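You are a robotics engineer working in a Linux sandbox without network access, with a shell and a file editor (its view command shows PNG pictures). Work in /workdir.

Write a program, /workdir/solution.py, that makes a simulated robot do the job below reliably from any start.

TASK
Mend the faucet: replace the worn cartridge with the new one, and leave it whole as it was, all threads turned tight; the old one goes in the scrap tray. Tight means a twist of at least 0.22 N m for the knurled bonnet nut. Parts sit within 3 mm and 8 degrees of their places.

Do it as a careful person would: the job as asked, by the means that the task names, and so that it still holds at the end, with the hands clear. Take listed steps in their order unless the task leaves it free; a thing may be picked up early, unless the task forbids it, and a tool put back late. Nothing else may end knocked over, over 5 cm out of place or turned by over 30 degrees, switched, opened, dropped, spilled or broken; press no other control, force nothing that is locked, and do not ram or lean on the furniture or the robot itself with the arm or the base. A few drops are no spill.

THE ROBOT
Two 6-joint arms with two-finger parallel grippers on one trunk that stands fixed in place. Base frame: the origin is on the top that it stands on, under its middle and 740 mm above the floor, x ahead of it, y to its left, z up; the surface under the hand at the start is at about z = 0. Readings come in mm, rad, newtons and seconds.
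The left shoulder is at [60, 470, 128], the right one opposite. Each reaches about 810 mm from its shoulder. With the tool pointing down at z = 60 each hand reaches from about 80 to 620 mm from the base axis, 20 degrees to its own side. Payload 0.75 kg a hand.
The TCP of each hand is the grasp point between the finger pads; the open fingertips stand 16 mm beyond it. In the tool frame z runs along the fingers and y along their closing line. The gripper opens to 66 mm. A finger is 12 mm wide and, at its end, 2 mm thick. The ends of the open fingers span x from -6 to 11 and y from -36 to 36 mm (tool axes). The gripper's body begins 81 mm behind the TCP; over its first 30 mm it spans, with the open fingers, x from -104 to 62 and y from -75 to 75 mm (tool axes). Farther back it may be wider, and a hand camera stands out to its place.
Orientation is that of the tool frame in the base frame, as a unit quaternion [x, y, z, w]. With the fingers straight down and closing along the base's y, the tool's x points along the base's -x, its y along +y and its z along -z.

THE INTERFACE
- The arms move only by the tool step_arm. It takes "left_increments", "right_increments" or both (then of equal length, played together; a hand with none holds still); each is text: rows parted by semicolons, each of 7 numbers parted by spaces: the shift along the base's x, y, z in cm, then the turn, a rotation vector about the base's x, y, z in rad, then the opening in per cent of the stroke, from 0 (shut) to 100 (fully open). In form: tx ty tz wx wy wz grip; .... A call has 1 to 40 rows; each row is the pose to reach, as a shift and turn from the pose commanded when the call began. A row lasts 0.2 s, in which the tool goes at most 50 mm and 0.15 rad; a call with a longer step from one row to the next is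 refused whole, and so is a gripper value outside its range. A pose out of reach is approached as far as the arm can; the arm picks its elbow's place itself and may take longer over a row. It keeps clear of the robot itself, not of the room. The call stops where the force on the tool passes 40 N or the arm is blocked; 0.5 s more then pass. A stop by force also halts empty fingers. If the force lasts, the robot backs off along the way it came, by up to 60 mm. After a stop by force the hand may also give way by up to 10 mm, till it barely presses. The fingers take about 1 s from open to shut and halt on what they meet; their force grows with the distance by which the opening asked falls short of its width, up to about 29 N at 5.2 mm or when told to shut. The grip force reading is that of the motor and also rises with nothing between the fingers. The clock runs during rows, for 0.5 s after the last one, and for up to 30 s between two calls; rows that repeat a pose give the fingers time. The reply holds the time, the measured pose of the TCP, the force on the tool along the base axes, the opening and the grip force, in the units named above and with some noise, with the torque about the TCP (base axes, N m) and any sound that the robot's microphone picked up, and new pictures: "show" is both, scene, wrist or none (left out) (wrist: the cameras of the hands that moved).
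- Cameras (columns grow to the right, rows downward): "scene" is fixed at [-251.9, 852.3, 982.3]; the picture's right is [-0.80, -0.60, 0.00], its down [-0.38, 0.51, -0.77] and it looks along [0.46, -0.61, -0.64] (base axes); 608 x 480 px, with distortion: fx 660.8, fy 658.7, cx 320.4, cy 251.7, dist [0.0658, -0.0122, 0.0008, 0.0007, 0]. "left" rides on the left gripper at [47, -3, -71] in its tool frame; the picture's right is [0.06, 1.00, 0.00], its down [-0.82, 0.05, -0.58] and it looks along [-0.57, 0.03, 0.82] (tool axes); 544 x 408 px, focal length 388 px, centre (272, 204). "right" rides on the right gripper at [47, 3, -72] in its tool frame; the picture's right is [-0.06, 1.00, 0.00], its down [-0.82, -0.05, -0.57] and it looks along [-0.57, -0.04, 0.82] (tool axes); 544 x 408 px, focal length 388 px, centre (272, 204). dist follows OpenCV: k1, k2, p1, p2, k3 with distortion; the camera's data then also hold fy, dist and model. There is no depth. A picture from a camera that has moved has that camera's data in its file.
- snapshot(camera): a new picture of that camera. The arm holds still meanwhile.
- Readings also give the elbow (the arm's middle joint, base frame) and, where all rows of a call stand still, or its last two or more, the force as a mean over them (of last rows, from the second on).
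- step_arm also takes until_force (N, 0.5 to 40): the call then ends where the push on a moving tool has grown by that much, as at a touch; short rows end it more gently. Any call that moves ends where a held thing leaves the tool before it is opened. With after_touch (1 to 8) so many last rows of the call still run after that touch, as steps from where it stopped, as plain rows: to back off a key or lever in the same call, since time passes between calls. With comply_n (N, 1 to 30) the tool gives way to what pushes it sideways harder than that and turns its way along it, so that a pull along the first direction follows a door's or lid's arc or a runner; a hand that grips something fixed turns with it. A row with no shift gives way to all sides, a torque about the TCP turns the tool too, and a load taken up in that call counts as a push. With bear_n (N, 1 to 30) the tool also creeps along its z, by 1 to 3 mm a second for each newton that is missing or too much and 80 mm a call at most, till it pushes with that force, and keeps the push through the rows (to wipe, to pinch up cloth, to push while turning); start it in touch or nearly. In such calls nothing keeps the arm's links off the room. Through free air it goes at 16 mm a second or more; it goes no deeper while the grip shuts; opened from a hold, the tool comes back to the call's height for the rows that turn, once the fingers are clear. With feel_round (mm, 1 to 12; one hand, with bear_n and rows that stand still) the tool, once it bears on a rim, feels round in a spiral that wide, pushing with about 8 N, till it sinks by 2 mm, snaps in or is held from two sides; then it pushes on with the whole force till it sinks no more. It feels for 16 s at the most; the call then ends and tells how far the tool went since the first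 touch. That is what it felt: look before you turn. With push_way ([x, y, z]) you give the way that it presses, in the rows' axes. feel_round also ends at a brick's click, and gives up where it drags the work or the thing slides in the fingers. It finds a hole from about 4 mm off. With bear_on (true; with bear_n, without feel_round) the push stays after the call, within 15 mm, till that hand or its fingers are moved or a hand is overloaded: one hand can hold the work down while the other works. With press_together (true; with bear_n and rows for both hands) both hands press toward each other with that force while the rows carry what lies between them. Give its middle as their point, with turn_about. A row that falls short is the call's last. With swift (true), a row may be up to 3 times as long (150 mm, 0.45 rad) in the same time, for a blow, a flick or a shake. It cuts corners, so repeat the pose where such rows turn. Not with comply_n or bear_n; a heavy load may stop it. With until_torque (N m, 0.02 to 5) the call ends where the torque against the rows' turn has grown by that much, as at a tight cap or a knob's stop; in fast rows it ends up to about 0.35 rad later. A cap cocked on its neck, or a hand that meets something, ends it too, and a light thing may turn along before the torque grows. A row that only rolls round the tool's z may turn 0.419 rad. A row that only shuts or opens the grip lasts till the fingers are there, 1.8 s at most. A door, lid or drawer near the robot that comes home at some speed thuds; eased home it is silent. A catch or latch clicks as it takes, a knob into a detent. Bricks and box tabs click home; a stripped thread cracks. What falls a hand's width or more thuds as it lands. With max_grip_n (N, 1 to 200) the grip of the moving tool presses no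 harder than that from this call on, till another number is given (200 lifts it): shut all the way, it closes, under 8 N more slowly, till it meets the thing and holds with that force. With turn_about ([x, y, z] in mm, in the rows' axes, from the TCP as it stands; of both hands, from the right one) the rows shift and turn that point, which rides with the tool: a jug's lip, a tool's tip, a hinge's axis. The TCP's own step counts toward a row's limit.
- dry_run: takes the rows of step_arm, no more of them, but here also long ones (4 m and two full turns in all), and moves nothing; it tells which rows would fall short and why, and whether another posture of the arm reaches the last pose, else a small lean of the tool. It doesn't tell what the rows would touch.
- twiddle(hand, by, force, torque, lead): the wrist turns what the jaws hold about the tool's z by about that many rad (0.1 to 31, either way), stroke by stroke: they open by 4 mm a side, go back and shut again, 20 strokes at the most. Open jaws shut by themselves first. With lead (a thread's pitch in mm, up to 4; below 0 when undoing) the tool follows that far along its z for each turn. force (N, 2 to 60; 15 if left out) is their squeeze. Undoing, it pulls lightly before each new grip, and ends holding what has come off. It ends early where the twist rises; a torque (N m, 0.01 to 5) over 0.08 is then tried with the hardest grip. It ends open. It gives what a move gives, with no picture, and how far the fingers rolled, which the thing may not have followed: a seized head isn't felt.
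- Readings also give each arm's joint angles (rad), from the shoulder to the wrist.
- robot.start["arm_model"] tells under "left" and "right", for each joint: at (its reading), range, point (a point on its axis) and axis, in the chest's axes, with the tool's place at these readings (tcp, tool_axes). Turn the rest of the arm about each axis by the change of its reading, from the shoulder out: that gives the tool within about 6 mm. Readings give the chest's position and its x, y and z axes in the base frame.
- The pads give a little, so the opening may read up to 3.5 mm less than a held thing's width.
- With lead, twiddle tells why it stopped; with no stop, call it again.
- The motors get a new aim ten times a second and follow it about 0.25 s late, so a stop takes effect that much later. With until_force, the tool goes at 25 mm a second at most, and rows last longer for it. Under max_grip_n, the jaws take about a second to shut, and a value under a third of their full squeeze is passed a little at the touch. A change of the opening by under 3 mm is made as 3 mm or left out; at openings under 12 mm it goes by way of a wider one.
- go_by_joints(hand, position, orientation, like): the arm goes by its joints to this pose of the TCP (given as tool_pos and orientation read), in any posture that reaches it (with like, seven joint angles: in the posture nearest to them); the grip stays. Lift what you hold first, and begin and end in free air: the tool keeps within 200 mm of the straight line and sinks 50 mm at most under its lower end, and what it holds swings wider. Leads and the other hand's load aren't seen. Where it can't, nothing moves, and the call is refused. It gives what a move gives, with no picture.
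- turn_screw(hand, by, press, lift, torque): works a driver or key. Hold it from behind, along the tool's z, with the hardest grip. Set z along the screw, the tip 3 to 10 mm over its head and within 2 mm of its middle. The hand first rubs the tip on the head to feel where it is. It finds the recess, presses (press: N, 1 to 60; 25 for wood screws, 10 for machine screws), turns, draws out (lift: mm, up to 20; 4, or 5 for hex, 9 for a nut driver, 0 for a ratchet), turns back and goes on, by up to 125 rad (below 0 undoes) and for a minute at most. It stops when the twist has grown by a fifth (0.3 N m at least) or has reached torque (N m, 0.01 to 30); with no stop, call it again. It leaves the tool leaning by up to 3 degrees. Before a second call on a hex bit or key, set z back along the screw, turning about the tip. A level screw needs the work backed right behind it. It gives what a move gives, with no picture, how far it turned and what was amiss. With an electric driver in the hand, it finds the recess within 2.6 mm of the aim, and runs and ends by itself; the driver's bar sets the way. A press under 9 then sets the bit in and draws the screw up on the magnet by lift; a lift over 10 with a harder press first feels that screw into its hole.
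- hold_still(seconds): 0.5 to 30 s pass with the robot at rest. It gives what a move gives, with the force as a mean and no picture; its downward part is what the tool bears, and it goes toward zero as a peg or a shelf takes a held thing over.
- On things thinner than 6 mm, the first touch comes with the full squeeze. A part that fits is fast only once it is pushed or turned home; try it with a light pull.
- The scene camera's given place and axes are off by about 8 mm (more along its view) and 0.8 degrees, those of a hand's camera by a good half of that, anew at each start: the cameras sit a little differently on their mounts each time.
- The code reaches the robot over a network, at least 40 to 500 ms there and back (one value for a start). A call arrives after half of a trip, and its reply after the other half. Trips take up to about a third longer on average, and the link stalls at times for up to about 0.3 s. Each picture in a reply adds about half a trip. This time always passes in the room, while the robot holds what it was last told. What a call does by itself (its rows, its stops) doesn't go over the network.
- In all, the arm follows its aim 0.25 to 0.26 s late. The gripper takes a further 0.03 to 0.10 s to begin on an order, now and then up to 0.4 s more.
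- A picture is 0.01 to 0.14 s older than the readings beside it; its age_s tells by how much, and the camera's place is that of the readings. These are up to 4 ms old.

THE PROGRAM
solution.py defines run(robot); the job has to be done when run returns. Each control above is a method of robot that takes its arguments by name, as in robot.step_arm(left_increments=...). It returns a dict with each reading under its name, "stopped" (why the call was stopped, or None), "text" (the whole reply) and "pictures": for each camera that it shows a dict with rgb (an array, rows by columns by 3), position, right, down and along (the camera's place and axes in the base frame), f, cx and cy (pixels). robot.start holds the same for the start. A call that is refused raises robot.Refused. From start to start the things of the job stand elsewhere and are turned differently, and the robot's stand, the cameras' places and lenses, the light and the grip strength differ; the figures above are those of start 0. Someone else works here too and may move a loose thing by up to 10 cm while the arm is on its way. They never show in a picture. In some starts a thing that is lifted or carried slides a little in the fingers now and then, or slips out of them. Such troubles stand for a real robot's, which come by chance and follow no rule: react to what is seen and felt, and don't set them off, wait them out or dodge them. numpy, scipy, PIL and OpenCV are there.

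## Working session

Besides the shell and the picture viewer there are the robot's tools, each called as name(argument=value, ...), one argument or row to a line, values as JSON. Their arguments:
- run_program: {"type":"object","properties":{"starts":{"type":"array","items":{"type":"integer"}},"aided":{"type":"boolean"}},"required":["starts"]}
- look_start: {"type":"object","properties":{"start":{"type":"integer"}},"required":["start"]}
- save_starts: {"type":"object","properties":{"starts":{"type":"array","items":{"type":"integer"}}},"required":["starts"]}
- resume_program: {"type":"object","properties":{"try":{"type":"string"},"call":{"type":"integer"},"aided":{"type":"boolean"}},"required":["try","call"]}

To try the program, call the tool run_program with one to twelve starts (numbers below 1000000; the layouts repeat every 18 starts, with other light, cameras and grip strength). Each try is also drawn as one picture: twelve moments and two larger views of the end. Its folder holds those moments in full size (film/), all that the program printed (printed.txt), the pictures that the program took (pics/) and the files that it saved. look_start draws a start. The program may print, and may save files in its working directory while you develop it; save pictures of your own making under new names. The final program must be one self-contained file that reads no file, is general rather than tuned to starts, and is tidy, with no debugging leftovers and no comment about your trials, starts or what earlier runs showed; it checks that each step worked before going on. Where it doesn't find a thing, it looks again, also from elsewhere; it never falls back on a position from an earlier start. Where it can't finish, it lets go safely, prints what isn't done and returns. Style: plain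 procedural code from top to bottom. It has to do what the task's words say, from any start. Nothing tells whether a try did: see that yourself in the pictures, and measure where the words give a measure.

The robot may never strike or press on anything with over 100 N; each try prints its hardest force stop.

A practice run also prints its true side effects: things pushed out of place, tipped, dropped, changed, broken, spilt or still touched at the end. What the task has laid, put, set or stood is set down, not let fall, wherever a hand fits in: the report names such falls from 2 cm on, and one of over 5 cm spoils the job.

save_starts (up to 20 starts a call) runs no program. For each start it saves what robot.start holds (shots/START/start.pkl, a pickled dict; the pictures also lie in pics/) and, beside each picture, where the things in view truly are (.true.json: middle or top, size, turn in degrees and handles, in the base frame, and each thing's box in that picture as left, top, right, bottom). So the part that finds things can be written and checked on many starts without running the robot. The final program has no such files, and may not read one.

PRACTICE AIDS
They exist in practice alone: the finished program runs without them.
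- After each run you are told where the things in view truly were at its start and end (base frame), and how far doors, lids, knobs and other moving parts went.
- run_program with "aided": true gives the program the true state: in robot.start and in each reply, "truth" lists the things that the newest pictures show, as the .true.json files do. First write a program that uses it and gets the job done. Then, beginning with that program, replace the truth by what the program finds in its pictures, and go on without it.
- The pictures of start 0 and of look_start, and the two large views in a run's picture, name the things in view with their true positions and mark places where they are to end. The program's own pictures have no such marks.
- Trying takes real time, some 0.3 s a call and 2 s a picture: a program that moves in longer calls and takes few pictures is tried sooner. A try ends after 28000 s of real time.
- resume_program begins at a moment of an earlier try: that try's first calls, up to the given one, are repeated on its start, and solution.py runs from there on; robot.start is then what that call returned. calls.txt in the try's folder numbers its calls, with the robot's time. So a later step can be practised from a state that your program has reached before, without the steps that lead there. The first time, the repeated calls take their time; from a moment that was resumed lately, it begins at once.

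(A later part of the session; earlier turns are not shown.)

```bash
cd /workdir && cat src/d_calib.py src/e_find.py
```

```text
# ---------------------------------------------------------------- finding the faucet, calibrating

TRAVEL_HEIGHT = 205.0


def lever_guesses(view, height):
    """Poses of a lever standing at this height that would explain a pair of red and blue dots."""
    level = height + LEVER_DOTS[0, 2]
    reds, blues = [patches(colour(view["rgb"]) * open_area(view), 0.22) for colour in (redness, blueness)]
    guesses = []
    for red in on_level(view, reds[reds[:, 2] < 900, :2], level):
        for blue in on_level(view, blues[blues[:, 2] < 900, :2], level):
            gap = blue - red
            if 6.5 < np.linalg.norm(gap) < 9.8:
                yaw = np.degrees(np.arctan2(gap[1], gap[0]))
                guesses.append(standing(*(red + gap / 2)[:2], height, yaw) @ pose((0, -LEVER_DOTS[0, 1], 0)))
    return guesses


def travel(hand, goal):
    """Go to a pose by a way that passes over the things on the bench."""
    start = tool_now(hand)
    if np.linalg.norm((goal - start)[:2, 3]) > 45 or abs(wrap(heading(goal) - heading(start))) > 45:
        for end in (start, goal):
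            if end[2, 3] < TRAVEL_HEIGHT - 8:
                move(hand, within_reach(hand, raised(end, TRAVEL_HEIGHT - end[2, 3])), rest=0)
    move(hand, within_reach(hand, goal))


def parking_pose(hand):
    return pointing(shoulder(hand) + (210, 0, 150), 0)


def park(hand):
    if not state[hand]["parked"]:
        travel(hand, parking_pose(hand))
        state[hand]["parked"] = True


def calibrate_mount(hand, views):
    """Place the camera on its mount by the open fingers, which all these views show alike."""
    arm = state[hand]
    mounts = [inverse(view["tool"]) @ view["given"] for view in views]
    arm["mount"] = pose(np.mean([m[:3, 3] for m in mounts], 0), np.mean([turn_of(m) for m in mounts], 0))
    blend = dict(views[0], rgb=np.max([view["rgb"] for view in views], 0) / 2
                 + np.mean([view["rgb"] for view in views], 0) / 2)
    sight = blend, fingers(np.mean([view["width"] for view in views]))
    arm["errors"], _ = fit([sight], lambda errors: [inverse(mount(hand, errors))],
                           arm["errors"], ERROR_SPREAD, (40, 20, 8, 3))
    for view in views:
        view.pop("open", None)
    return sight


def spot_faucet(view):
    """The whole faucet's pose if this view shows it, for a hand that may not be calibrated."""
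    best, most = None, 0.55
    for lever in lever_guesses(view, LEVER["seat"])[:6]:
        for yaw in (0, -7, 7):
            guess = raised(lever, -LEVER["seat"]) @ pose(turn=(0, 0, yaw))
            found, agreeing = fit_part(view, whole_faucet, guess, raised(guess, 163), (8, 8, 10, 3, 3, 6), (30, 16, 8, 3))
            if agreeing > most and slant(found) < 10:
                best, most = found, agreeing
    return best


def find_faucet():
    for x, y, yaw in ((220, 240, -60), (280, 160, -70), (170, 160, -50), (200, 260, -20)):
        for hand in HANDS:
            move(hand, pointing((x, SIDE[hand] * y, 290), SIDE[hand] * yaw))
            view = look(hand)
            calibrate_mount(hand, [view])
            faucet = spot_faucet(view)
            park(hand)
            if faucet is not None:
                top = carry(faucet, (0, 0, LEVER["seat"]))
                return standing(top[0], top[1], 0, heading(faucet))
    raise Trouble("the faucet was not found")


def viewpoint(hand, target, yaw, tilt, distance):
    """The tool pose from which the camera has a point in the clear part of its picture."""
    in_tool = carry(state[hand]["mount"], np.array([0, -0.1, 1]) * distance)
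    tool = pointing((0, 0, 0), yaw, tilt)
    return pose(np.array(target) - carry(tool, in_tool)) @ tool


def calibrate(hand, faucet):
    """Look at the faucet from several sides, fit the arm's errors and return the faucet's pose."""
    arm = state[hand]
    outward = bearing(hand, faucet[:2, 3])[0]
    views = []
    wishes = [(0, -15, 290), (0, 0, 230), (-90, 0, 220), (-45, 0, 220), (45, 0, 220), (90, 0, 220),
              (135, 0, 220), (0, 25, 220), (-30, 15, 260), (30, 15, 260), (0, 35, 260), (0, -5, 330)]
    for swing, tilt, distance in wishes:
        for extra in (0, 8, 16):
            goal = viewpoint(hand, carry(faucet, (0, -10, 95)), outward + SIDE[hand] * swing, tilt + extra, distance)
            goal[2, 3] = max(goal[2, 3], 205)
            if route_leeway(hand, [goal]) > 0:
                move(hand, goal)
                views.append(look(hand))
                break
        if len(views) == 8:
            break
    if len(views) < 3:
        raise Trouble(f"the {hand} hand cannot get near the faucet")
    finger_sight = calibrate_mount(hand, views)
    founds = [spot_faucet(view) for view in views]
    seen = [None if found is None else inverse(camera_of(view)) @ found for view, found in zip(views, founds)]
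    if sum(found is not None for found in seen) < 3:
        raise Trouble(f"the {hand} hand does not see the faucet")

    def placed(values):
        return pose((*values[-3:-1], 0)) @ faucet @ pose(turn=(0, 0, values[-1]))

    def frames(values):
        in_cameras = [inverse(camera_of(view, values[:-3])) @ placed(values) for view in views]
        return in_cameras + [inverse(mount(hand, values[:-3]))]

    def disagreement(values):
        marks = np.vstack([np.c_[SLAB, np.full(4, SLAB_TOP)], (0, 0, 163), (0, 0, 163)])
        gaps = [project(view, frame, marks) - project(view, found, marks)
                for view, found, frame in zip(views, seen, frames(values)) if found is not None]
        return np.r_[np.ravel(gaps) / 2, (values[8:11] - arm["errors"][8:11]) * 2, values / spread]

    spread = np.r_[ERROR_SPREAD, 100, 100, 30]
    values = least_squares(disagreement, np.r_[arm["errors"], 0, 0, 0], loss="soft_l1", x_scale=spread, max_nfev=20).x
    sights = [(view, whole_faucet) for view in views] + [finger_sight]
    values, agreeing = fit(sights, frames, values, spread, (10, 5, 3))
    if sum(agreeing[:-1]) < 0.5 * sum(in_sight(view, frame, whole_faucet) for view, frame in zip(views, frames(values))):
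        raise Setback(f"the {hand} hand's views of the faucet do not agree")
    arm["errors"] = values[:-3]
    return placed(values)

# ---------------------------------------------------------------- finding the other things

def fit_upright(view, part, guess, reaches=(12, 6, 3)):
    return fit_part(view, part["shape"], guess, raised(guess, 0.8 * part["height"]), (4, 4, 2, 0.4, 0.4, 4), reaches)


def taken(part):
    """Points on the bench that the other loose parts cover, give or take 25 mm."""
    points = [footprint(each, state["places"][each["name"]]) for each in PARTS
              if each is not part and each["name"] in state["places"]]
    return np.vstack(points + [(0, 0)])


def footprint(part, place):
    return carry(place, [(0, -length, 0) for length in ((0, 30, 60, 85) if part is LEVER else (0,))])[:, :2]


def recognise(view, part, guess):
    """The pose of an upright part at or near guess, or None."""
    best, share = fit_upright(view, part, guess)
    if share < 0.75:
        for place in ring_places(view, part["rings"], guess[:3, 3]):
            if np.linalg.norm(taken(part) - place[:2], axis=1).min() < 20:
                continue
            for yaw in part["yaws"]:
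                found, agreeing = fit_upright(view, part, standing(*place, heading(guess) + yaw), (8, 4, 3))
                if agreeing > share:
                    best, share = found, agreeing
            if share > 0.75:
                break
    if share > 0.6 and abs(best[2, 3] - guess[2, 3]) < 8:
        top = carry(best, (0, 0, 0.8 * part["height"]))
        return standing(top[0], top[1], best[2, 3], heading(best))
    return None


def view_pose(hand, target, yaw, tilt, distance, floor):
    """A tool pose for looking at a point from this distance, with the TCP no lower than floor."""
    goal = viewpoint(hand, target, yaw, tilt, distance)
    for _ in range(3):
        goal = within_reach(hand, raised(goal, max(floor - goal[2, 3], 0)))
        goal = pose(target - carry(goal @ state[hand]["mount"], np.array([0, -0.1, 1]) * distance)) @ goal
    return raised(goal, max(floor - goal[2, 3], 0))


def look_at(hand, *wishes):
    travel(hand, view_pose(hand, *wishes))
    state["view"] = look(hand)
    return state["view"]


def locate(hand, part, guess, yaw, tilt=0.0):
    """Find a part from close by, with the hand turned as it will work; look round if it is not there."""
    around = [(0, 0, 0)] + [carry(standing(0, 0, 0, yaw + turn), (90, 0, 0)) for turn in (180, 90, -90, 0)]
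    floor = guess[2, 3] + part["height"] + 30
    for shift, distance in [((0, 0, 0), 150)] + [(shift, 230) for shift in around]:
        top = carry(guess, (0, 0, 0.8 * part["height"]))
        view = look_at(hand, top + shift, yaw, tilt, distance, floor if distance == 150 else max(floor, 185))
        found = recognise(view, part, guess)
        if found is not None and (distance > 150 or np.linalg.norm((found - guess)[:2, 3]) > 20):
            top = carry(found, (0, 0, 0.8 * part["height"]))
            found = recognise(look_at(hand, top, yaw, tilt, 150, floor), part, found)
        if found is not None:
            return found
    if part in PARTS:
        state["astray"][part["name"]] = guess[:3, 3]
    raise Setback(f"the {part['name']} was not found")


def locate_faucet(hand, yaw, tilt):
    before = state[hand]["faucet"]
    found = locate(hand, state["stage"], before, yaw, tilt)
    for each in HANDS:
        state[each]["faucet"] = found @ inverse(before) @ state[each]["faucet"]
    return found


def survey(hand, x, y, swing=0.0):
    """A wide view of the bench round a point."""
    return look_at(hand, np.array([x, y, 0.0]), bearing(hand, (x, y))[0] + swing, -15, 330, TRAVEL_HEIGHT)


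def search_points(hand):
    return [(x, SIDE[hand] * y) for x, y in ((300, 300), (380, 250), (260, 400), (220, 200), (400, 400), (330, 120))]


def spot_new_cartridge(hand):
    """Roughly where the blue cartridge stands."""
    for x, y in search_points(hand):
        view = survey(hand, x, y)
        blues = patches(blueness(view["rgb"]) * open_area(view), 0.3, smallest=300)
        for blue in blues[np.argsort(-blues[:, 2])]:
            guess = standing(*on_level(view, blue[:2], 35)[0, :2], TRAY_FLOOR)
            found = recognise(view, NEW, guess)
            if found is not None:
                return found
    raise Trouble("the new cartridge was not found")


def find_key(hand, place):
    """A cartridge's pose, with the red dot telling the four sides of its stem apart."""
    for swing in (0, 120, -120, 60, -60):
        place = locate(hand, NEW, place, bearing(hand, place[:2, 3])[0] + swing)
        for quarter in (0, 90, 180, 270):
            turned = place @ pose(turn=(0, 0, quarter))
            in_camera = inverse(camera_of(state["view"])) @ turned
            if find_dots(state["view"], in_camera, cartridge_shape(inverse(in_camera)[:3, 3])[1], 5):
                return turned
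    raise Setback("the new cartridge's mark was not found")


def red_area(view):
    """The middle and the sides of the largest red patch in a view, at the height of a tray."""
    red = ((redness(view["rgb"]) > 0.42) & (open_area(view) > 0)).astype(np.uint8)
    red = cv2.morphologyEx(red, cv2.MORPH_OPEN, np.ones((3, 3)))
    count, labels, stats, _ = cv2.connectedComponentsWithStats(cv2.dilate(red, np.ones((15, 15))))
    if count < 2 or stats[1:, cv2.CC_STAT_AREA].max() < 2500:
        return None, None
    pixels = np.argwhere((labels == 1 + stats[1:, cv2.CC_STAT_AREA].argmax()) & (red > 0))[:, ::-1]
    middle, sides, _ = cv2.minAreaRect(on_level(view, pixels, 22)[:, :2].astype(np.float32))
    return np.array(middle), np.sort(sides)


def find_scrap_tray(hand):
    """The middle of the red tray."""
    for point in state["scrap"] + search_points(hand):
        for swing in (0, 0, 40):
            middle, sides = red_area(survey(hand, *point, swing))
            if middle is None:
                break
            if np.abs(sides - SCRAP_TRAY).max() < 25:
                state["scrap"] = [middle]
                return middle
            point = middle
    raise Trouble("the scrap tray was not found")


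def map_bench(hand):
    """Points on the hand's side of the bench, and how far bare wood reaches round each."""
    grid = np.stack(np.meshgrid(np.arange(-80, 500, 5), SIDE[hand] * np.arange(40, 480, 5), [0]), -1)[:, :, 0]
    bare = np.zeros(grid.shape[:2], bool)
    for x, y in ((40, 230), (150, 230), (300, 230)):
        view = survey(hand, x, SIDE[hand] * y)
        pixels = project(view, inverse(camera_of(view)), grid)
        shades = sample(cv2.medianBlur(warmth(view["rgb"]).astype(np.float32), 5), pixels)
        seen = sample(open_area(view), pixels) > 0
        central = np.linalg.norm(grid - (x, SIDE[hand] * y, 0), axis=2) < 100
        wood = state[hand].setdefault("wood", np.median(shades[seen & central]))
        bare |= seen & (np.abs(shades - wood) < 0.22)
    bare = cv2.morphologyEx(bare.astype(np.uint8), cv2.MORPH_CLOSE, np.ones((2, 2)))
    return grid[..., :2].reshape(-1, 2), 5 * cv2.distanceTransform(np.pad(bare, 1), cv2.DIST_L2, 5)[1:-1, 1:-1].ravel()


def bench_room(hand, part):
    """The mapped points, and how far from each it is to anything but this part."""
    if "bench" not in state[hand]:
        state[hand]["bench"] = map_bench(hand)
    points, room = state[hand]["bench"]
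    return points, np.minimum(room, np.linalg.norm(points[:, None] - taken(part), axis=2).min(1) - 25)


def handiness(hand, points):
    """How far points are inside the area where the hand can work freely."""
    faucet = state[hand]["faucet"]
    away = np.linalg.norm(points - shoulder(hand)[:2], axis=1)
    return np.min([away - 170, 500 - away, np.linalg.norm(points, axis=1) - 165, points[:, 0], 400 - points[:, 0],
                   np.linalg.norm(points - faucet[:2, 3], axis=1) - 135,
                   np.linalg.norm(points - carry(faucet, (0, -110, 0))[:2], axis=1) - 105], axis=0)


def free_spot(hand, part):
    """A pose on bare wood with room round it for the part and the open hand."""
    points, room = bench_room(hand, part)
    margin = np.minimum(room - 50, handiness(hand, points))
    for index in np.argsort(np.abs(points[:, 0] - 160) / 4 - np.minimum(margin, 12)):
        if margin[index] < 0:
            continue
        natural = bearing(hand, points[index])[0] + heading(tool_now(hand) @ state[hand]["grip"]) - heading(tool_now(hand))
        for swing in (0, 30, -30, 60, -60, 90, -90, 120, -120):
            place = standing(*points[index], 0, natural + swing)
            nearest = [np.linalg.norm(points - point, axis=1).argmin() for point in footprint(part, place)]
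            if room[nearest].min() > 28:
                return place
    raise Trouble(f"there is no room to set the {part['name']} down")
```

```bash
cd /workdir && cat src/ea_fallen.py
```

```text
# ---------------------------------------------------------------- recognising a part in any posture
# A solid is a closed profile (radius, height) turned about the part's axis; the lever's has its arm added.

PROFILES = {
    LEVER["name"]: [(6.8, 0), (21.4, 0), (21.9, 20.5), (18.5, 26), (0, 26), (0, 14), (6.8, 14)],
    CAP["name"]: [(23.6, 0), (25.6, 0), (25.6, 13), (24.7, 19), (22.6, 23.2), (18, 26.8), (12.6, 27.7),
                  (12.6, 25.7), (17.5, 24.8), (22.7, 19), (23.6, 13)],
    NUT["name"]: [(20, 0), (22.5, 0), (22.5, 16), (12.35, 16), (12.35, 13), (20, 13)],
    WORN["name"]: [(0, 0), (17.5, 0), (17.5, 35.5), (11.5, 35.5), (11.5, 51.5), (5, 51.5), (5, 66), (0, 66)],
}
PROFILES[NEW["name"]] = PROFILES[WORN["name"]]
ARM_CORNERS = np.array([(-7.7, -96.5, 19.2), (7.7, -96.5, 19.2), (11, -19, 16.6), (-11, -19, 16.6)])
ARM_TOP = 25.9


def unit(vectors):
    return vectors / (np.linalg.norm(vectors, axis=-1, keepdims=True) + 1e-9)


def box_gap(points, low, high):
    """How far points are outside a box."""
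    excess = np.maximum(np.array(low) - points, points - np.array(high))
    return np.linalg.norm(np.maximum(excess, 0), axis=-1) + np.minimum(excess.max(-1), 0)


def mesh_edges(grid, spacing=3.5):
    """Samples along the edges of a closed grid of corners: point, direction and the normals either side."""
    ways = [np.roll(grid, -1, axis) - grid for axis in (0, 1)]
    normals = unit(np.cross(ways[1] + np.roll(ways[1], -1, 0), ways[0]))
    samples = []
    for axis, way in enumerate(ways):
        lengths = np.linalg.norm(way, axis=2) / spacing
        passed = np.cumsum(lengths, axis) - lengths + 0.5
        for i, j in np.ndindex(lengths.shape):
            for mark in np.arange(np.ceil(passed[i, j]), passed[i, j] + lengths[i, j]):
                point = grid[i, j] + way[i, j] * (mark - passed[i, j]) / lengths[i, j]
                samples.append((point, unit(way[i, j]), normals[i, j], normals[i - axis, j - 1 + axis]))
    return np.array(samples)


@cache
def solid(name):
    """A part's edge samples, and a table over height and radius of the distance from its surface."""
    profile = np.array(PROFILES[name], float)
    angles = np.arange(48) * np.pi / 24
    edges = mesh_edges(np.array([[(r * np.cos(a), r * np.sin(a), z) for a in angles] for r, z in profile]))
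    if name == LEVER["name"]:
        top = ARM_CORNERS * (1, 1, 0) + (0, 0, ARM_TOP)
        rings = [np.tile(ARM_CORNERS.mean(0), (4, 1)), ARM_CORNERS, top, np.tile(top.mean(0), (4, 1))]
        edges = np.vstack([edges, mesh_edges(np.array(rings), 5)])
    polygon = np.where(profile == 0, (-5, 0), profile).astype(np.float32)
    table = [[-cv2.pointPolygonTest(polygon, (r, z), True) for r in np.arange(0, 45, 0.5)] for z in np.arange(-20, 90, 0.5)]
    return edges, np.array(table)


def part_gap(part, points):
    """How far points in a part's frame are from its surface; 15 mm or more counts as far."""
    table = solid(part["name"])[1]
    rows = np.clip(2 * points[..., 2] + 40.5, 0, table.shape[0] - 1).astype(int)
    columns = np.clip(2 * np.hypot(points[..., 0], points[..., 1]) + 0.5, 0, table.shape[1] - 1).astype(int)
    if part is not LEVER:
        return table[rows, columns]
    half, _, bottom = [np.interp(points[..., 1], ARM_CORNERS[1:3, 1], ends) for ends in ARM_CORNERS[1:3].T]
    beside = np.max([np.abs(points[..., 0]) - half, bottom - points[..., 2], points[..., 2] - ARM_TOP,
                     ARM_CORNERS[1, 1] - points[..., 1], points[..., 1]], axis=0)
    return np.minimum(table[rows, columns], beside)


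def solid_shape(part):
    """A part's shape for an eye on any side: the sharp edges and the contours that show."""
    def shape(eye):
        points, ways, one, two = solid(part["name"])[0].transpose(1, 0, 2)
        first, second = [((eye - points) * normals).sum(1) > 0 for normals in (one, two)]
        keep = (first != second) | first & ((one * two).sum(1) < 0.65)
        points, ways = points[keep], ways[keep]
        rays = points[:, None] + unit(eye - points)[:, None] * (np.arange(1.2, 8, 0.4) ** 2)[:, None]
        keep = part_gap(part, rays).min(1) > -0.45
        return np.c_[points, points + ways / 10, np.full(len(points), ANY)][keep], []
    return shape


def middle_of(part):
    return np.array([0, 0, part["height"] / 2])


def lowest(part, place):
    """The height of the lowest point of a part."""
    return carry(place, solid(part["name"])[0][:, 0])[:, 2].min()


def edge_maps(view, spread):
    """For twelve directions, how well the picture has an edge that runs so within spread pixels."""
    shades = np.log(view["rgb"] + 25)
    dx, dy = [cv2.Sobel(shades, cv2.CV_32F, *order) for order in ((1, 0), (0, 1))]
    disc = cv2.getStructuringElement(cv2.MORPH_ELLIPSE, (2 * spread + 1,) * 2)
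    maps = []
    for angle in np.arange(12) * np.pi / 12:
        cos, sin = float(np.cos(angle)), float(np.sin(angle))
        across, along = np.abs(dy * cos - dx * sin).max(2), np.abs(dx * cos + dy * sin).max(2)
        edge = np.maximum(across - 2 * along, 0) / (across + 0.25)
        maps.append(cv2.GaussianBlur(cv2.dilate(edge, disc), (0, 0), 0.5 + spread / 2))
    return np.where(open_area(view) > 0, maps - 0.7 * np.mean(maps, 0), np.nan).astype(np.float32)


def likeness(sights, part, turn, points):
    """How well the pictures' edges suit a part that is turned so, for its middle at each of the points."""
    total, count = 0, 0
    for view, camera, maps in sights:
        from_base, centred = inverse(camera), turn @ pose(-middle_of(part))
        outline = solid_shape(part)(carry(inverse(centred), camera[:3, 3] - points.mean(0)))[0]
        starts, ends = [carry(centred, outline[:, k:k + 3]) for k in (0, 3)]
        ways = project(view, from_base, ends + points.mean(0)) - project(view, from_base, starts + points.mean(0))
        bins = np.round(np.arctan2(ways[:, 1], ways[:, 0]) * 12 / np.pi).astype(int) % 12
        x, y, z = (carry(from_base, points).T.astype(np.float32)[:, :, None]
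                   + (from_base[:3, :3] @ starts.T).astype(np.float32)[:, None])
        columns, rows = [np.clip(side / z * view["f"] + float(centre + 0.5), 0, size - 1).astype(np.int32)
                         for side, centre, size in zip((x, y), view["centre"], maps.shape[:0:-1])]
        values = maps.ravel()[(bins * maps.shape[1] + rows) * maps.shape[2] + columns]
        total, count = total + np.nansum(values, 1), count + np.isfinite(values).sum(1)
    return total / (count + 60)


def sights_of(views, target, play):
    """The views that have a point in their picture, made ready for a search with this much play (mm)."""
    sights = []
    for view in views:
        camera = camera_of(view)
        if (np.abs(project(view, inverse(camera), target) - view["centre"]) < view["centre"] + 50).all():
            spread = round(play * view["f"] / np.linalg.norm(target - camera[:3, 3]))
            if ("edges", spread) not in view:
                view["edges", spread] = edge_maps(view, spread)
            sights.append((view, camera, view["edges", spread]))
    return sights


def lattice(*spans):
    return np.stack(np.meshgrid(*[np.arange(-span, span + 1, 4.0) for span in spans]), -1).reshape(-1, 3)


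def best_of(sights, part, turn, points):
    scores = likeness(sights, part, turn, points)
    return scores.max(), pose(points[scores.argmax()]) @ turn @ pose(-middle_of(part))


def best_first(choices):
    return sorted(choices, key=lambda choice: -choice[0])


def tint(views, part, place):
    """How much warmer than the bench a part's faces look."""
    points, _, one, two = solid(part["name"])[0].transpose(1, 0, 2)
    shades = []
    for view in views:
        in_camera = inverse(camera_of(view)) @ place
        toward = unit(inverse(in_camera)[:3, 3] - points)
        facing = np.minimum((toward * one).sum(1), (toward * two).sum(1)) > 0.4
        pixels = project(view, in_camera, points)[None]
        shades += list(warmth(sample(view["rgb"], pixels))[(sample(open_area(view), pixels) > 0) & facing])
    return np.median(shades or [0]) - state[views[0]["hand"]]["wood"]


def refine(views, part, place):
    """Fit a part's pose to several views; returns how well it suits them, and the pose."""
    def placed(values):
        return place @ pose(middle_of(part) + values[:3], values[3:]) @ pose(-middle_of(part))

    def frames(values):
        return [inverse(camera_of(view)) @ placed(values) for view in views]

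    middle, shape = carry(place, middle_of(part)), solid_shape(part)
    for angle in (8, 5, 5, 3):
        turns = [pose(turn=turn_of(place)) @ pose(turn=angle * way) for way in np.vstack([np.eye(4, 3), -np.eye(3)])]
        place = best_first([best_of(sights_of(views, middle, 2), part, turn, middle + lattice(8, 8, 8) / 2)
                            for turn in turns])[0][1]
        middle = carry(place, middle_of(part))
    values, agreeing = fit([(view, shape) for view in views], frames, np.zeros(6), np.repeat([4.0, 8], 3), (8, 5, 3))
    share = sum(agreeing) / max(sum(in_sight(view, frame, shape) for view, frame in zip(views, frames(values))), 80)
    found = placed(values)
    score = likeness(sights_of(views, middle, 0.7), part, pose(turn=turn_of(found)), carry(found, [middle_of(part)]))[0]
    return score * share * (part["tint"][0] < tint(views, part, found) < part["tint"][1]), found


def resting_turns(part):
    """The ways in which a part can lie on a level top."""
    yaws = range(0, 360, 10)
    flat = [pose(turn=(0, 0, yaw)) @ pose(turn=(0, roll, 0)) for roll in (0, 180) for yaw in (yaws if part is LEVER else [0])]
    droop = pose(turn=(7 * (part is LEVER), 0, 0))
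    return flat + [pose(turn=(0, 0, yaw)) @ droop @ pose(turn=(0, roll, 0))
                   for roll in ((90, -90) if part is LEVER else [90]) for yaw in yaws]


def all_turns(part):
    turns = []
    for tilt in range(0, 181, 18):
        for way in np.linspace(0, 2 * np.pi, int(20 * np.sin(np.radians(tilt))) + 1, endpoint=False):
            leant = pose(turn=(tilt * np.cos(way), tilt * np.sin(way), 0))
            turns += [leant @ pose(turn=(0, 0, yaw)) for yaw in (range(0, 360, 15) if part is LEVER else [0])]
    return turns


def over_slab(hand, points):
    return box_gap(carry(inverse(state[hand]["faucet"]), points)[..., :2], SLAB.min(0), SLAB.max(0)) < 0


def near_wood(views, points):
    """Which points of the bench have bare wood about them."""
    near = np.zeros(len(points), bool)
    for view in views:
        if "wood" not in view:
            wood = (np.abs(warmth(view["rgb"]) - state[view["hand"]]["wood"]) < 0.2) * open_area(view)
            view["wood"] = cv2.blur(wood.astype(np.float32), (90, 90))
        near |= sample(view["wood"], project(view, inverse(camera_of(view)), points)[None])[0] > 0.25
    return near


def rough_places(hand, views, part, around, span):
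    """Where on bench or slab the middle of a part may be, the likeliest first."""
    rests = [(turn, lowest(part, turn @ pose(-middle_of(part)))) for turn in resting_turns(part)]
    found = []
    for x, y in product(np.arange(-span, span + 1, 100), repeat=2):
        points = lattice(48, 48, 0) + (around[0] + x, around[1] + y, 0)
        points[:, 2] = SLAB_TOP * over_slab(hand, points)
        points = points[near_wood(views, points) & (points[:, 0] > -60) | (points[:, 2] > 0)
                        | (np.linalg.norm(points[:, :2] - around[:2], axis=1) < 90)]
        sights = sights_of(views, points.mean(0), 2) if len(points) else []
        if sights:
            found.append(best_first([best_of(sights, part, turn, points - (0, 0, low)) for turn, low in rests])[0])
    return [carry(place, middle_of(part)) for _, place in best_first(found)]


def can_rest(hand, part, place):
    """Whether bench, slab or faucet would bear a part at this pose."""
    middle, low = carry(place, middle_of(part)), lowest(part, place)
    return (-7 < low < 10 and not over_slab(hand, middle) or SLAB_TOP - 7 < middle[2] and low < SLAB_TOP + 8
            or low > 60 and np.linalg.norm((middle - state[hand]["faucet"][:3, 3])[:2]) < 110)


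def exact_place(views, part, middle):
    """The pose that suits a part best among all with its middle near a point, and how well."""
    sights, points = sights_of(views, middle, 2), lattice(16, 16, 16) + middle
    if len(sights) < 2 or np.ptp([camera[:3, 3] for _, camera, _ in sights], axis=0).max() < 50:
        return 0, None
    found = best_first([best_of(sights, part, turn, points) for turn in all_turns(part)])
    found = [refine(views, part, place) for _, place in found[:8]]
    return best_first([(score * can_rest(views[0]["hand"], part, place), place) for score, place in found])[0]


def views_of(hand, point, count, swings, tilt, distance, floor):
    """So many views of a point, from the first of these sides that the arm can get to."""
    views = []
    for swing in swings:
        wishes = point, bearing(hand, point)[0] + swing, tilt, distance, floor
        goal = view_pose(hand, *wishes)
        if len(views) < count and goal[0, 3] < 470 and route_leeway(hand, [raised(goal, 60), goal]) > -0.05:
            views.append(look_at(hand, *wishes))
    return views


def close_views(hand, point):
    """Views of a point from several sides, from high up where tall things may be near."""
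    cramped = np.linalg.norm(point[:2] - state[hand]["faucet"][:2, 3]) < 190 or point[0] > 360
    return views_of(hand, point, 4, (80, 0, -80, 140, -140, 40, -40, 20, -20), -5, 180, TRAVEL_HEIGHT if cramped else 130)


def likely_points(hand, part, last):
    """Where to look for a part that was last at a point: straight below it, then farther and farther off."""
    faucet = state[hand]["faucet"]
    if np.linalg.norm(last[:2] - faucet[:2, 3]) < 60 and last[2] > 80:
        yield carry(faucet, (0, 0, max(part["mouth"] + 7, 131)))
    else:
        yield np.r_[last[:2], SLAB_TOP * over_slab(hand, last) + 18]
    views = []
    for radii, span in (((0, 130), 200), ((260,), 300)):
        for radius in radii:
            for angle in np.linspace(0, 2 * np.pi, radius // 25 + 1, endpoint=False):
                point = np.array([last[0] + radius * np.cos(angle), last[1] + radius * np.sin(angle), 0])
                views += views_of(hand, point, 1, (0, 45, -45, 90, -90), -15, 330, TRAVEL_HEIGHT)
        yield from rough_places(hand, views, part, last, span)[:5]


def find_fallen(hand, part):
    """The pose of a part that may lie in any posture, or None."""
    tried, results = [], [(0.11, None)]
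    for point in likely_points(hand, part, state["astray"][part["name"]]):
        if all(np.linalg.norm(point - before) > 10 for before in tried):
            tried.append(point)
            results = best_first(results + [exact_place(close_views(hand, point), part, point)])
            if results[0][0] > (0.19 if len(tried) < 6 else 0.13):
                break
    return results[0][1]
```

```bash
cd /workdir && cat src/f_handle.py
```

```text
# ---------------------------------------------------------------- gripping and setting down

def grasp_pose(part, place, yaw, tilt):
    """The tool's pose for holding a part that stands at place; the nut is held on the wrist's axis."""
    middle = 0 if part is NUT else PAD_MIDDLE
    return pointing(carry(place, (0, 0, part["hold"] + tilt / 20)), yaw, tilt) @ pose((-middle, 0, -8))


def approach(hand, part):
    """The hand's yaw and the least tilt with which it can lift a part out of its seat."""
    faucet = state[hand]["faucet"]
    yaws = [bearing(hand, faucet[:2, 3])[0]]
    if part is LEVER:
        yaws = [heading(faucet) + side + swing for swing in (0, 15, -15, 30, -30) for side in (90, -90)]
    lifted = raised(faucet, part["mouth"] + 8)
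    choices = [(tilt + rank, yaw, tilt) for rank, yaw in enumerate(yaws) for tilt in range(0, 50, 2)
               if stretch(hand, grasp_pose(part, lifted, yaw, tilt)) <= REACH]
    if not choices:
        raise Trouble(f"the faucet is out of the {hand} hand's reach")
    return min(choices)[1:]


def hang_over(hand, goal, above, point=(0, 0, 0)):
    """Come to rest straight above a pose."""
    travel(hand, raised(goal, above + 20))
    over = within_reach(hand, raised(goal, above))
    move(hand, over, rest=0)
    settle(hand, over, 1.5, point)


def come_down(hand, goal, within=0.7, point=(0, 0, 0)):
    move(hand, goal, pace=12, rest=0)
    settle(hand, goal, within, point)


def reach_round(hand, part, goal):
    """Lower the open hand round a part, after a last look that it still stands where it was found."""
    hang_over(hand, goal, part["height"] - part["hold"] + 16)
    sought, place = state["stage"], state[hand]["faucet"]
    if part["name"] in state["places"]:
        sought, place = part, state["places"][part["name"]]
    found, agreeing = fit_upright(look(hand), sought, place)
    top = (0, 0, 0.8 * sought["height"])
    if agreeing < 0.45 or np.linalg.norm((carry(found, top) - carry(place, top))[:2]) > 5:
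        raise Setback(f"the {sought['name']} has been moved")
    come_down(hand, goal)


def shut_on(hand, part):
    """Shut the fingers on a part; where they meet something wider below it, again a little higher."""
    set_grip(hand, 0)
    if read(hand, "grip_width") > part["width"] + 3:
        higher = raised(tool_now(hand), 3)
        set_grip(hand, FULL_OPENING)
        lift(hand, 15)
        come_down(hand, higher)
        set_grip(hand, 0)
    if abs(read(hand, "grip_width") - part["width"]) > 3:
        raise Setback(f"the {hand} hand did not get hold of the {part['name']}")


def note_grip(hand, part, place, tilt):
    """Note how a part taken at place lies in the hand; the fingers set it straight between them."""
    grip = inverse(tool_now(hand)) @ place
    middle = carry(grip, (0, 0, part["hold"]))
    askew = np.degrees(np.arctan2(grip[1, 2], -grip[2, 2]))
    grip = pose(middle * (1, 0, 1), (-askew, 0, 0)) @ pose(-middle) @ grip
    state[hand].update(holding=part, shape=part["shape"], width=part["width"], grip=grip, tilt=tilt, strain=np.zeros(6))


def grasp(hand, part, place, yaw, tilt):
    reach_round(hand, part, grasp_pose(part, place, yaw, tilt))
    shut_on(hand, part)
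    note_grip(hand, part, place, tilt)


def lift(hand, rise, pace=15):
    move(hand, within_reach(hand, raised(tool_now(hand), rise)), pace)


def ease(hand):
    """Take back what the arm was told to go and could not, till it only just presses or pulls."""
    strain, state[hand]["strain"] = state[hand]["strain"], np.zeros(6)
    for _ in range(4):
        if -np.sign(strain[2]) * push_force(hand) > 8:
            glide(hand, -strain / 4, rest=1)


def open_hand(hand):
    ease(hand)
    state[hand]["holding"] = None
    set_grip(hand, FULL_OPENING)


def check_grip(hand):
    """Measure how the held part lies in the fingers."""
    arm, view = state[hand], look(hand)
    check_hold(hand)
    part, tool = arm["holding"], tool_of(view)
    pivot = tool @ pose((PAD_MIDDLE, 0, 8), (0, arm["tilt"], 0))
    best, most = None, 0
    for slide, swing in sorted(product(range(-12, 13, 3), range(-18, 19, 6)), key=lambda s: np.hypot(s[0], s[1] / 2)):
        for twist in (0, -9, 9) if len(part["yaws"]) > 1 else (0,):
            guess = pivot @ pose((0, 0, slide), (0, swing, twist)) @ inverse(pivot) @ tool @ arm["grip"]
            found, agreeing = fit_part(view, arm["shape"], guess, pivot, (3, 0.7, 3, 1.5, 3, 8), (14, 8, 4, 3, 3))
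            if agreeing > most:
                best, most = found, agreeing
        if most > 0.78:
            break
    if most > 0.58:
        arm["grip"] = inverse(tool) @ best
    return most


def held_pose(hand):
    return tool_now(hand) @ state[hand]["grip"]


def underside(hand):
    return held_pose(hand)[2, 3]


def beyond(vector, length):
    """The part of a vector that exceeds a length."""
    return vector * (1 - length / max(np.linalg.norm(vector), length))


def creep(hand, stride, line=None):
    """A short step up or down: with the held part kept on the plumb line through a pose or,
    where the hand is guided by what it touches, giving way sideways."""
    tool, force = tool_now(hand), read(hand, "wrist_force")[:2]
    if line is None:
        row = np.r_[0.25 * beyond(force, 5), stride, 0, 0, 0]
    else:
        aside = 0.6 * beyond((line - held_pose(hand))[:2, 3], 0.6) + 0.4 * beyond(force, 12)
        row = np.r_[aside, stride, 0.4 * beyond(turn_of(line @ inverse(held_pose(hand))), 0.7)]
    stopped = glide(hand, row, rest=2)["stopped"]
    state[hand]["strain"] = np.zeros(6) if stopped else state[hand]["strain"] + row + np.r_[gap_to(hand, tool)]
    check_hold(hand)
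    if stopped:
        raise Setback(f"the {hand} hand was stopped ({stopped})")


def hover(hand, place, gap, above, within):
    """Bring the held part to gap above a pose; returns the push that is read in free air."""
    grip = state[hand]["grip"]
    goal = raised(place, gap) @ inverse(grip)
    hang_over(hand, goal, above, grip[:3, 3])
    come_down(hand, goal, within, grip[:3, 3])
    state[hand]["strain"] = np.zeros(6)
    return np.clip(push_force(hand), 1, 8)


def set_down(hand, place):
    """Lower the held part till it stands at place, and let go of it."""
    part = state[hand]["holding"]
    travel(hand, raised(place, 60) @ inverse(state[hand]["grip"]))
    check_grip(hand)
    free = hover(hand, place, 9, 12, 2.5)
    for _ in range(14):
        creep(hand, -2.5, place)
        if push_force(hand) > free + 5.5 or underside(hand) < place[2, 3] - 5:
            break
    if underside(hand) > place[2, 3] + 8:
        state[hand].pop("bench", None)
        raise Setback(f"something is in the way of the {part['name']}")
    state["places"][part["name"]] = standing(*held_pose(hand)[:2, 3], place[2, 3], heading(held_pose(hand)))
    open_hand(hand)
    move(hand, tool_now(hand) @ pose((0, 0, -25)), pace=10, rest=0)
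    lift(hand, part["height"] - part["hold"] + 20)


def grip_yaw(hand, part, place, yaw):
    """The hand's yaw on a part at place that will be this yaw on the faucet; a round part
    is taken from where the fingers keep clear of its neighbours."""
    faucet = state[hand]["faucet"]
    if len(part["yaws"]) > 1:
        return yaw + heading(place) - heading(faucet)
    slab = np.vstack([np.linspace(a, b, 8) for a, b in zip(SLAB, np.roll(SLAB, -1, 0))])
    others = np.vstack([taken(part), carry(faucet, np.c_[0.8 * slab, np.zeros(len(slab))])[:, :2]])
    yaws = bearing(hand, place[:2, 3])[0] + np.array([0, 30, -30, 60, -60, 90])
    ends = [carry(standing(*place[:2, 3], 0, each), [(0, -42, 0), (0, 42, 0)])[:, None, :2] for each in yaws]
    return yaws[np.argmax([min(np.linalg.norm(end - others, axis=2).min(), 45) for end in ends])]


def pick_up(hand, part, yaw, tilt):
    """Take a part from the bench so that it will suit the faucet when the hand is at yaw."""
    place = state["places"][part["name"]]
    for _ in range(4):
        if part is NEW:
            place = find_key(hand, place)
        found = locate(hand, part, place, grip_yaw(hand, part, place, yaw), tilt)
        if part is NEW:
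            found = found @ pose(turn=(0, 0, 90 * round(wrap(heading(place) - heading(found)) / 90)))
        still = np.linalg.norm((found - place)[:2, 3]) < 15 and abs(wrap(heading(found) - heading(place))) < 15
        place = state["places"][part["name"]] = found
        if still:
            break
    turned = grip_yaw(hand, part, place, yaw)
    grasp(hand, part, standing(*place[:3, 3], turned - yaw + heading(state[hand]["faucet"])), turned, tilt)
    lift(hand, 30, pace=8)


# ---------------------------------------------------------------- taking parts off the faucet

def faucet_balls(faucet):
    """Balls that cover the faucet's body, its spout and, if it is on, the lever on its way up."""
    balls = [(0, 0, z, 30) for z in (55, 85, 115, 145)] + [(0, y, 80, 24) for y in (-40, -65, -90, -110)]
    balls = np.array(balls + [(0, y, z, 18) for y in (-40, -65, -90) for z in (156, 185) if state["stage"] is WHOLE])
    return np.c_[carry(faucet, balls[:, :3]), balls[:, 3]]


def clearance(balls, others):
    """The least gap between two sets of balls, and between the big ones and the low things on the bench."""
    gaps = np.linalg.norm(balls[:, None, :3] - others[:, :3], axis=2) - balls[:, None, 3] - others[:, 3]
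    return min(gaps.min(), (balls[:, 2] - balls[:, 3])[balls[:, 3] > 20].min() - 30)


def pressing_pose(helper):
    """A pose with the shut fingertips on the slab, clear of the faucet and the working hand."""
    hand, faucet = other(helper), state[helper]["faucet"]
    working = faucet @ inverse(state[hand]["faucet"]) @ tool_now(hand)
    others = np.vstack([faucet_balls(faucet)]
                       + [hand_balls(raised(working, rise), read(hand, "grip_width")) for rise in (0, 45)])
    outward = bearing(helper, faucet[:2, 3])[0]
    choices = []
    for x, y, swing, tilt, spin in product((-60, 60), (-40, -10, 20), range(-75, 76, 15),
                                           (20, 30, 40, 50), range(-135, 136, 45)):
        tool = pointing(carry(faucet, (x, y, SLAB_TOP)), outward + swing, tilt)
        tool = tool @ pose(turn=(0, 0, spin)) @ pose((-PAD_MIDDLE, 0, -FINGERTIP))
        room = min(clearance(hand_balls(tool @ pose((0, 0, -back)), 0), others) for back in (0, 50, 100))
        if room > 5 and stretch(helper, tool) <= REACH:
            choices.append((min(room, 22) - tilt / 5 - abs(swing) / 30 - abs(y + 10) / 30, tool))
    for _, tool in sorted(choices, key=lambda choice: -choice[0]):
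        if route_leeway(helper, [tool @ pose((0, 0, -100)), tool]) > 0.1:
            return tool
    raise Trouble(f"the {helper} hand finds no room to hold the faucet down")


def hold_down(helper):
    """Press the faucet on the bench."""
    tool = pressing_pose(helper)
    set_grip(helper, 0)
    state[helper]["retreat"] = tool @ pose((0, 0, -100))
    move(helper, state[helper]["retreat"])
    come_down(helper, raised(tool, 10), 3)
    for _ in range(25):
        creep(helper, -4 if push_force(helper) < 17 else -2)
        if push_force(helper) > 23 or np.linalg.norm(read(helper, "wrist_force")) > 32:
            return
        if gap_to(helper, tool)[0][2] > 14:
            break
    raise Setback(f"the {helper} hand missed the faucet's slab")


def stand_back(helper):
    """Take a hand that holds the faucet down out of the way."""
    if "retreat" in state[helper]:
        ease(helper)
        move(helper, state[helper]["retreat"], pace=20)
        del state[helper]["retreat"]
        move(helper, parking_pose(helper))
        open_hand(helper)
        state[helper]["parked"] = True


def pull(hand, most):
    """Pull the held part up out of its seat, till it is out or the pull is this hard."""
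    line, mouth = held_pose(hand), state[hand]["holding"]["mouth"]
    for _ in range(30):
        if underside(hand) > mouth + 2:
            state[hand]["strain"] = np.zeros(6)
            return True
        if push_force(hand) < -most or np.linalg.norm(read(hand, "wrist_force")) > 36:
            break
        creep(hand, 3.5 if push_force(hand) > -25 else 2, None if push_force(hand) < -8 else line)
    ease(hand)
    return False


def draw_out(hand):
    """Draw the held part out of its seat; where it sits tight, the other hand holds the faucet down."""
    if not pull(hand, 14):
        hold_down(other(hand))
        if not pull(hand, 34):
            raise Setback(f"the {state[hand]['holding']['name']} does not come off")
    carry_clear(hand)
    stand_back(other(hand))


def note_off(hand):
    """Note that the part in this hand has left its seat."""
    part = state[hand]["holding"]
    state["places"][part["name"]] = held_pose(hand)
    state["stage"] = EMPTY if part in (WORN, NEW) else OPENED


def carry_clear(hand):
    """Lift a part that has come off the faucet till it can pass over it."""
    part = state[hand]["holding"]
    note_off(hand)
    lift(hand, part["clear"] - lowest(part, held_pose(hand)) + 5, pace=10)


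def take_off(hand, part):
    yaw, tilt = approach(hand, part)
    faucet = locate_faucet(hand, yaw, tilt)
    grasp(hand, part, raised(faucet, part["seat"]), yaw, tilt)
    draw_out(hand)


# ---------------------------------------------------------------- putting parts on the faucet

def feel_in(hand, line, depth, force, offsets=((0, 0, 0),), guided=False):
    """Lower the held part till it is at depth or snaps; where it catches, keep it pressed and
    try the offsets in turn."""
    for x, y, twist in offsets:
        idle = 0
        for _ in range(40):
            if state["snapped"] or underside(hand) < depth:
                return True
            pressing = push_force(hand) > force or np.linalg.norm(read(hand, "wrist_force")) > 35
            idle += pressing
            if idle > (3 if len(offsets) > 1 else 1):
                break
            creep(hand, 0 if pressing else -2.5, None if guided else line @ pose((x, y, 0), (0, 0, twist)))
    return False


def put_on(hand, part):
    """Fetch a part and start it into its seat; returns the seat's pose."""
    yaw, tilt = approach(hand, part)
    faucet = locate_faucet(hand, yaw, tilt)
    seat = raised(faucet, part["seat"])
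    if part is LEVER:
        stem, agreeing = fit_upright(state["view"], dict(NEW, shape=stem_shape), raised(faucet, NEW["seat"]))
        if agreeing > 0.6:
            seat = seat @ pose(turn=(0, 0, np.clip(wrap(heading(stem) - heading(seat)), -7, 7)))
    pick_up(hand, part, yaw, tilt)
    offsets = [(0, 0, 0)] + [(0, 0, twist) for twist in (4, -4) if part is LEVER]
    offsets += [(radius * np.cos(angle), radius * np.sin(angle), 0)
                for radius in (1.8, 3.5) for angle in np.arange(6) * np.pi / 3 + radius]
    travel(hand, raised(faucet, part["clear"] + 8) @ inverse(state[hand]["grip"]))
    check_grip(hand)
    state["snapped"] = False
    free = hover(hand, seat, part["mouth"] + 4 - part["seat"], max(part["clear"] - part["mouth"] - 18, 10), 0.6)
    if not feel_in(hand, seat, faucet[2, 3] + part["entered"], free + 6, offsets):
        raise Setback(f"the {part['name']} does not enter its seat")
    return seat


def seated(hand, part):
    del state["places"][part["name"]]
    state["stage"] = WHOLE if part is LEVER else OPENED
    open_hand(hand)
```

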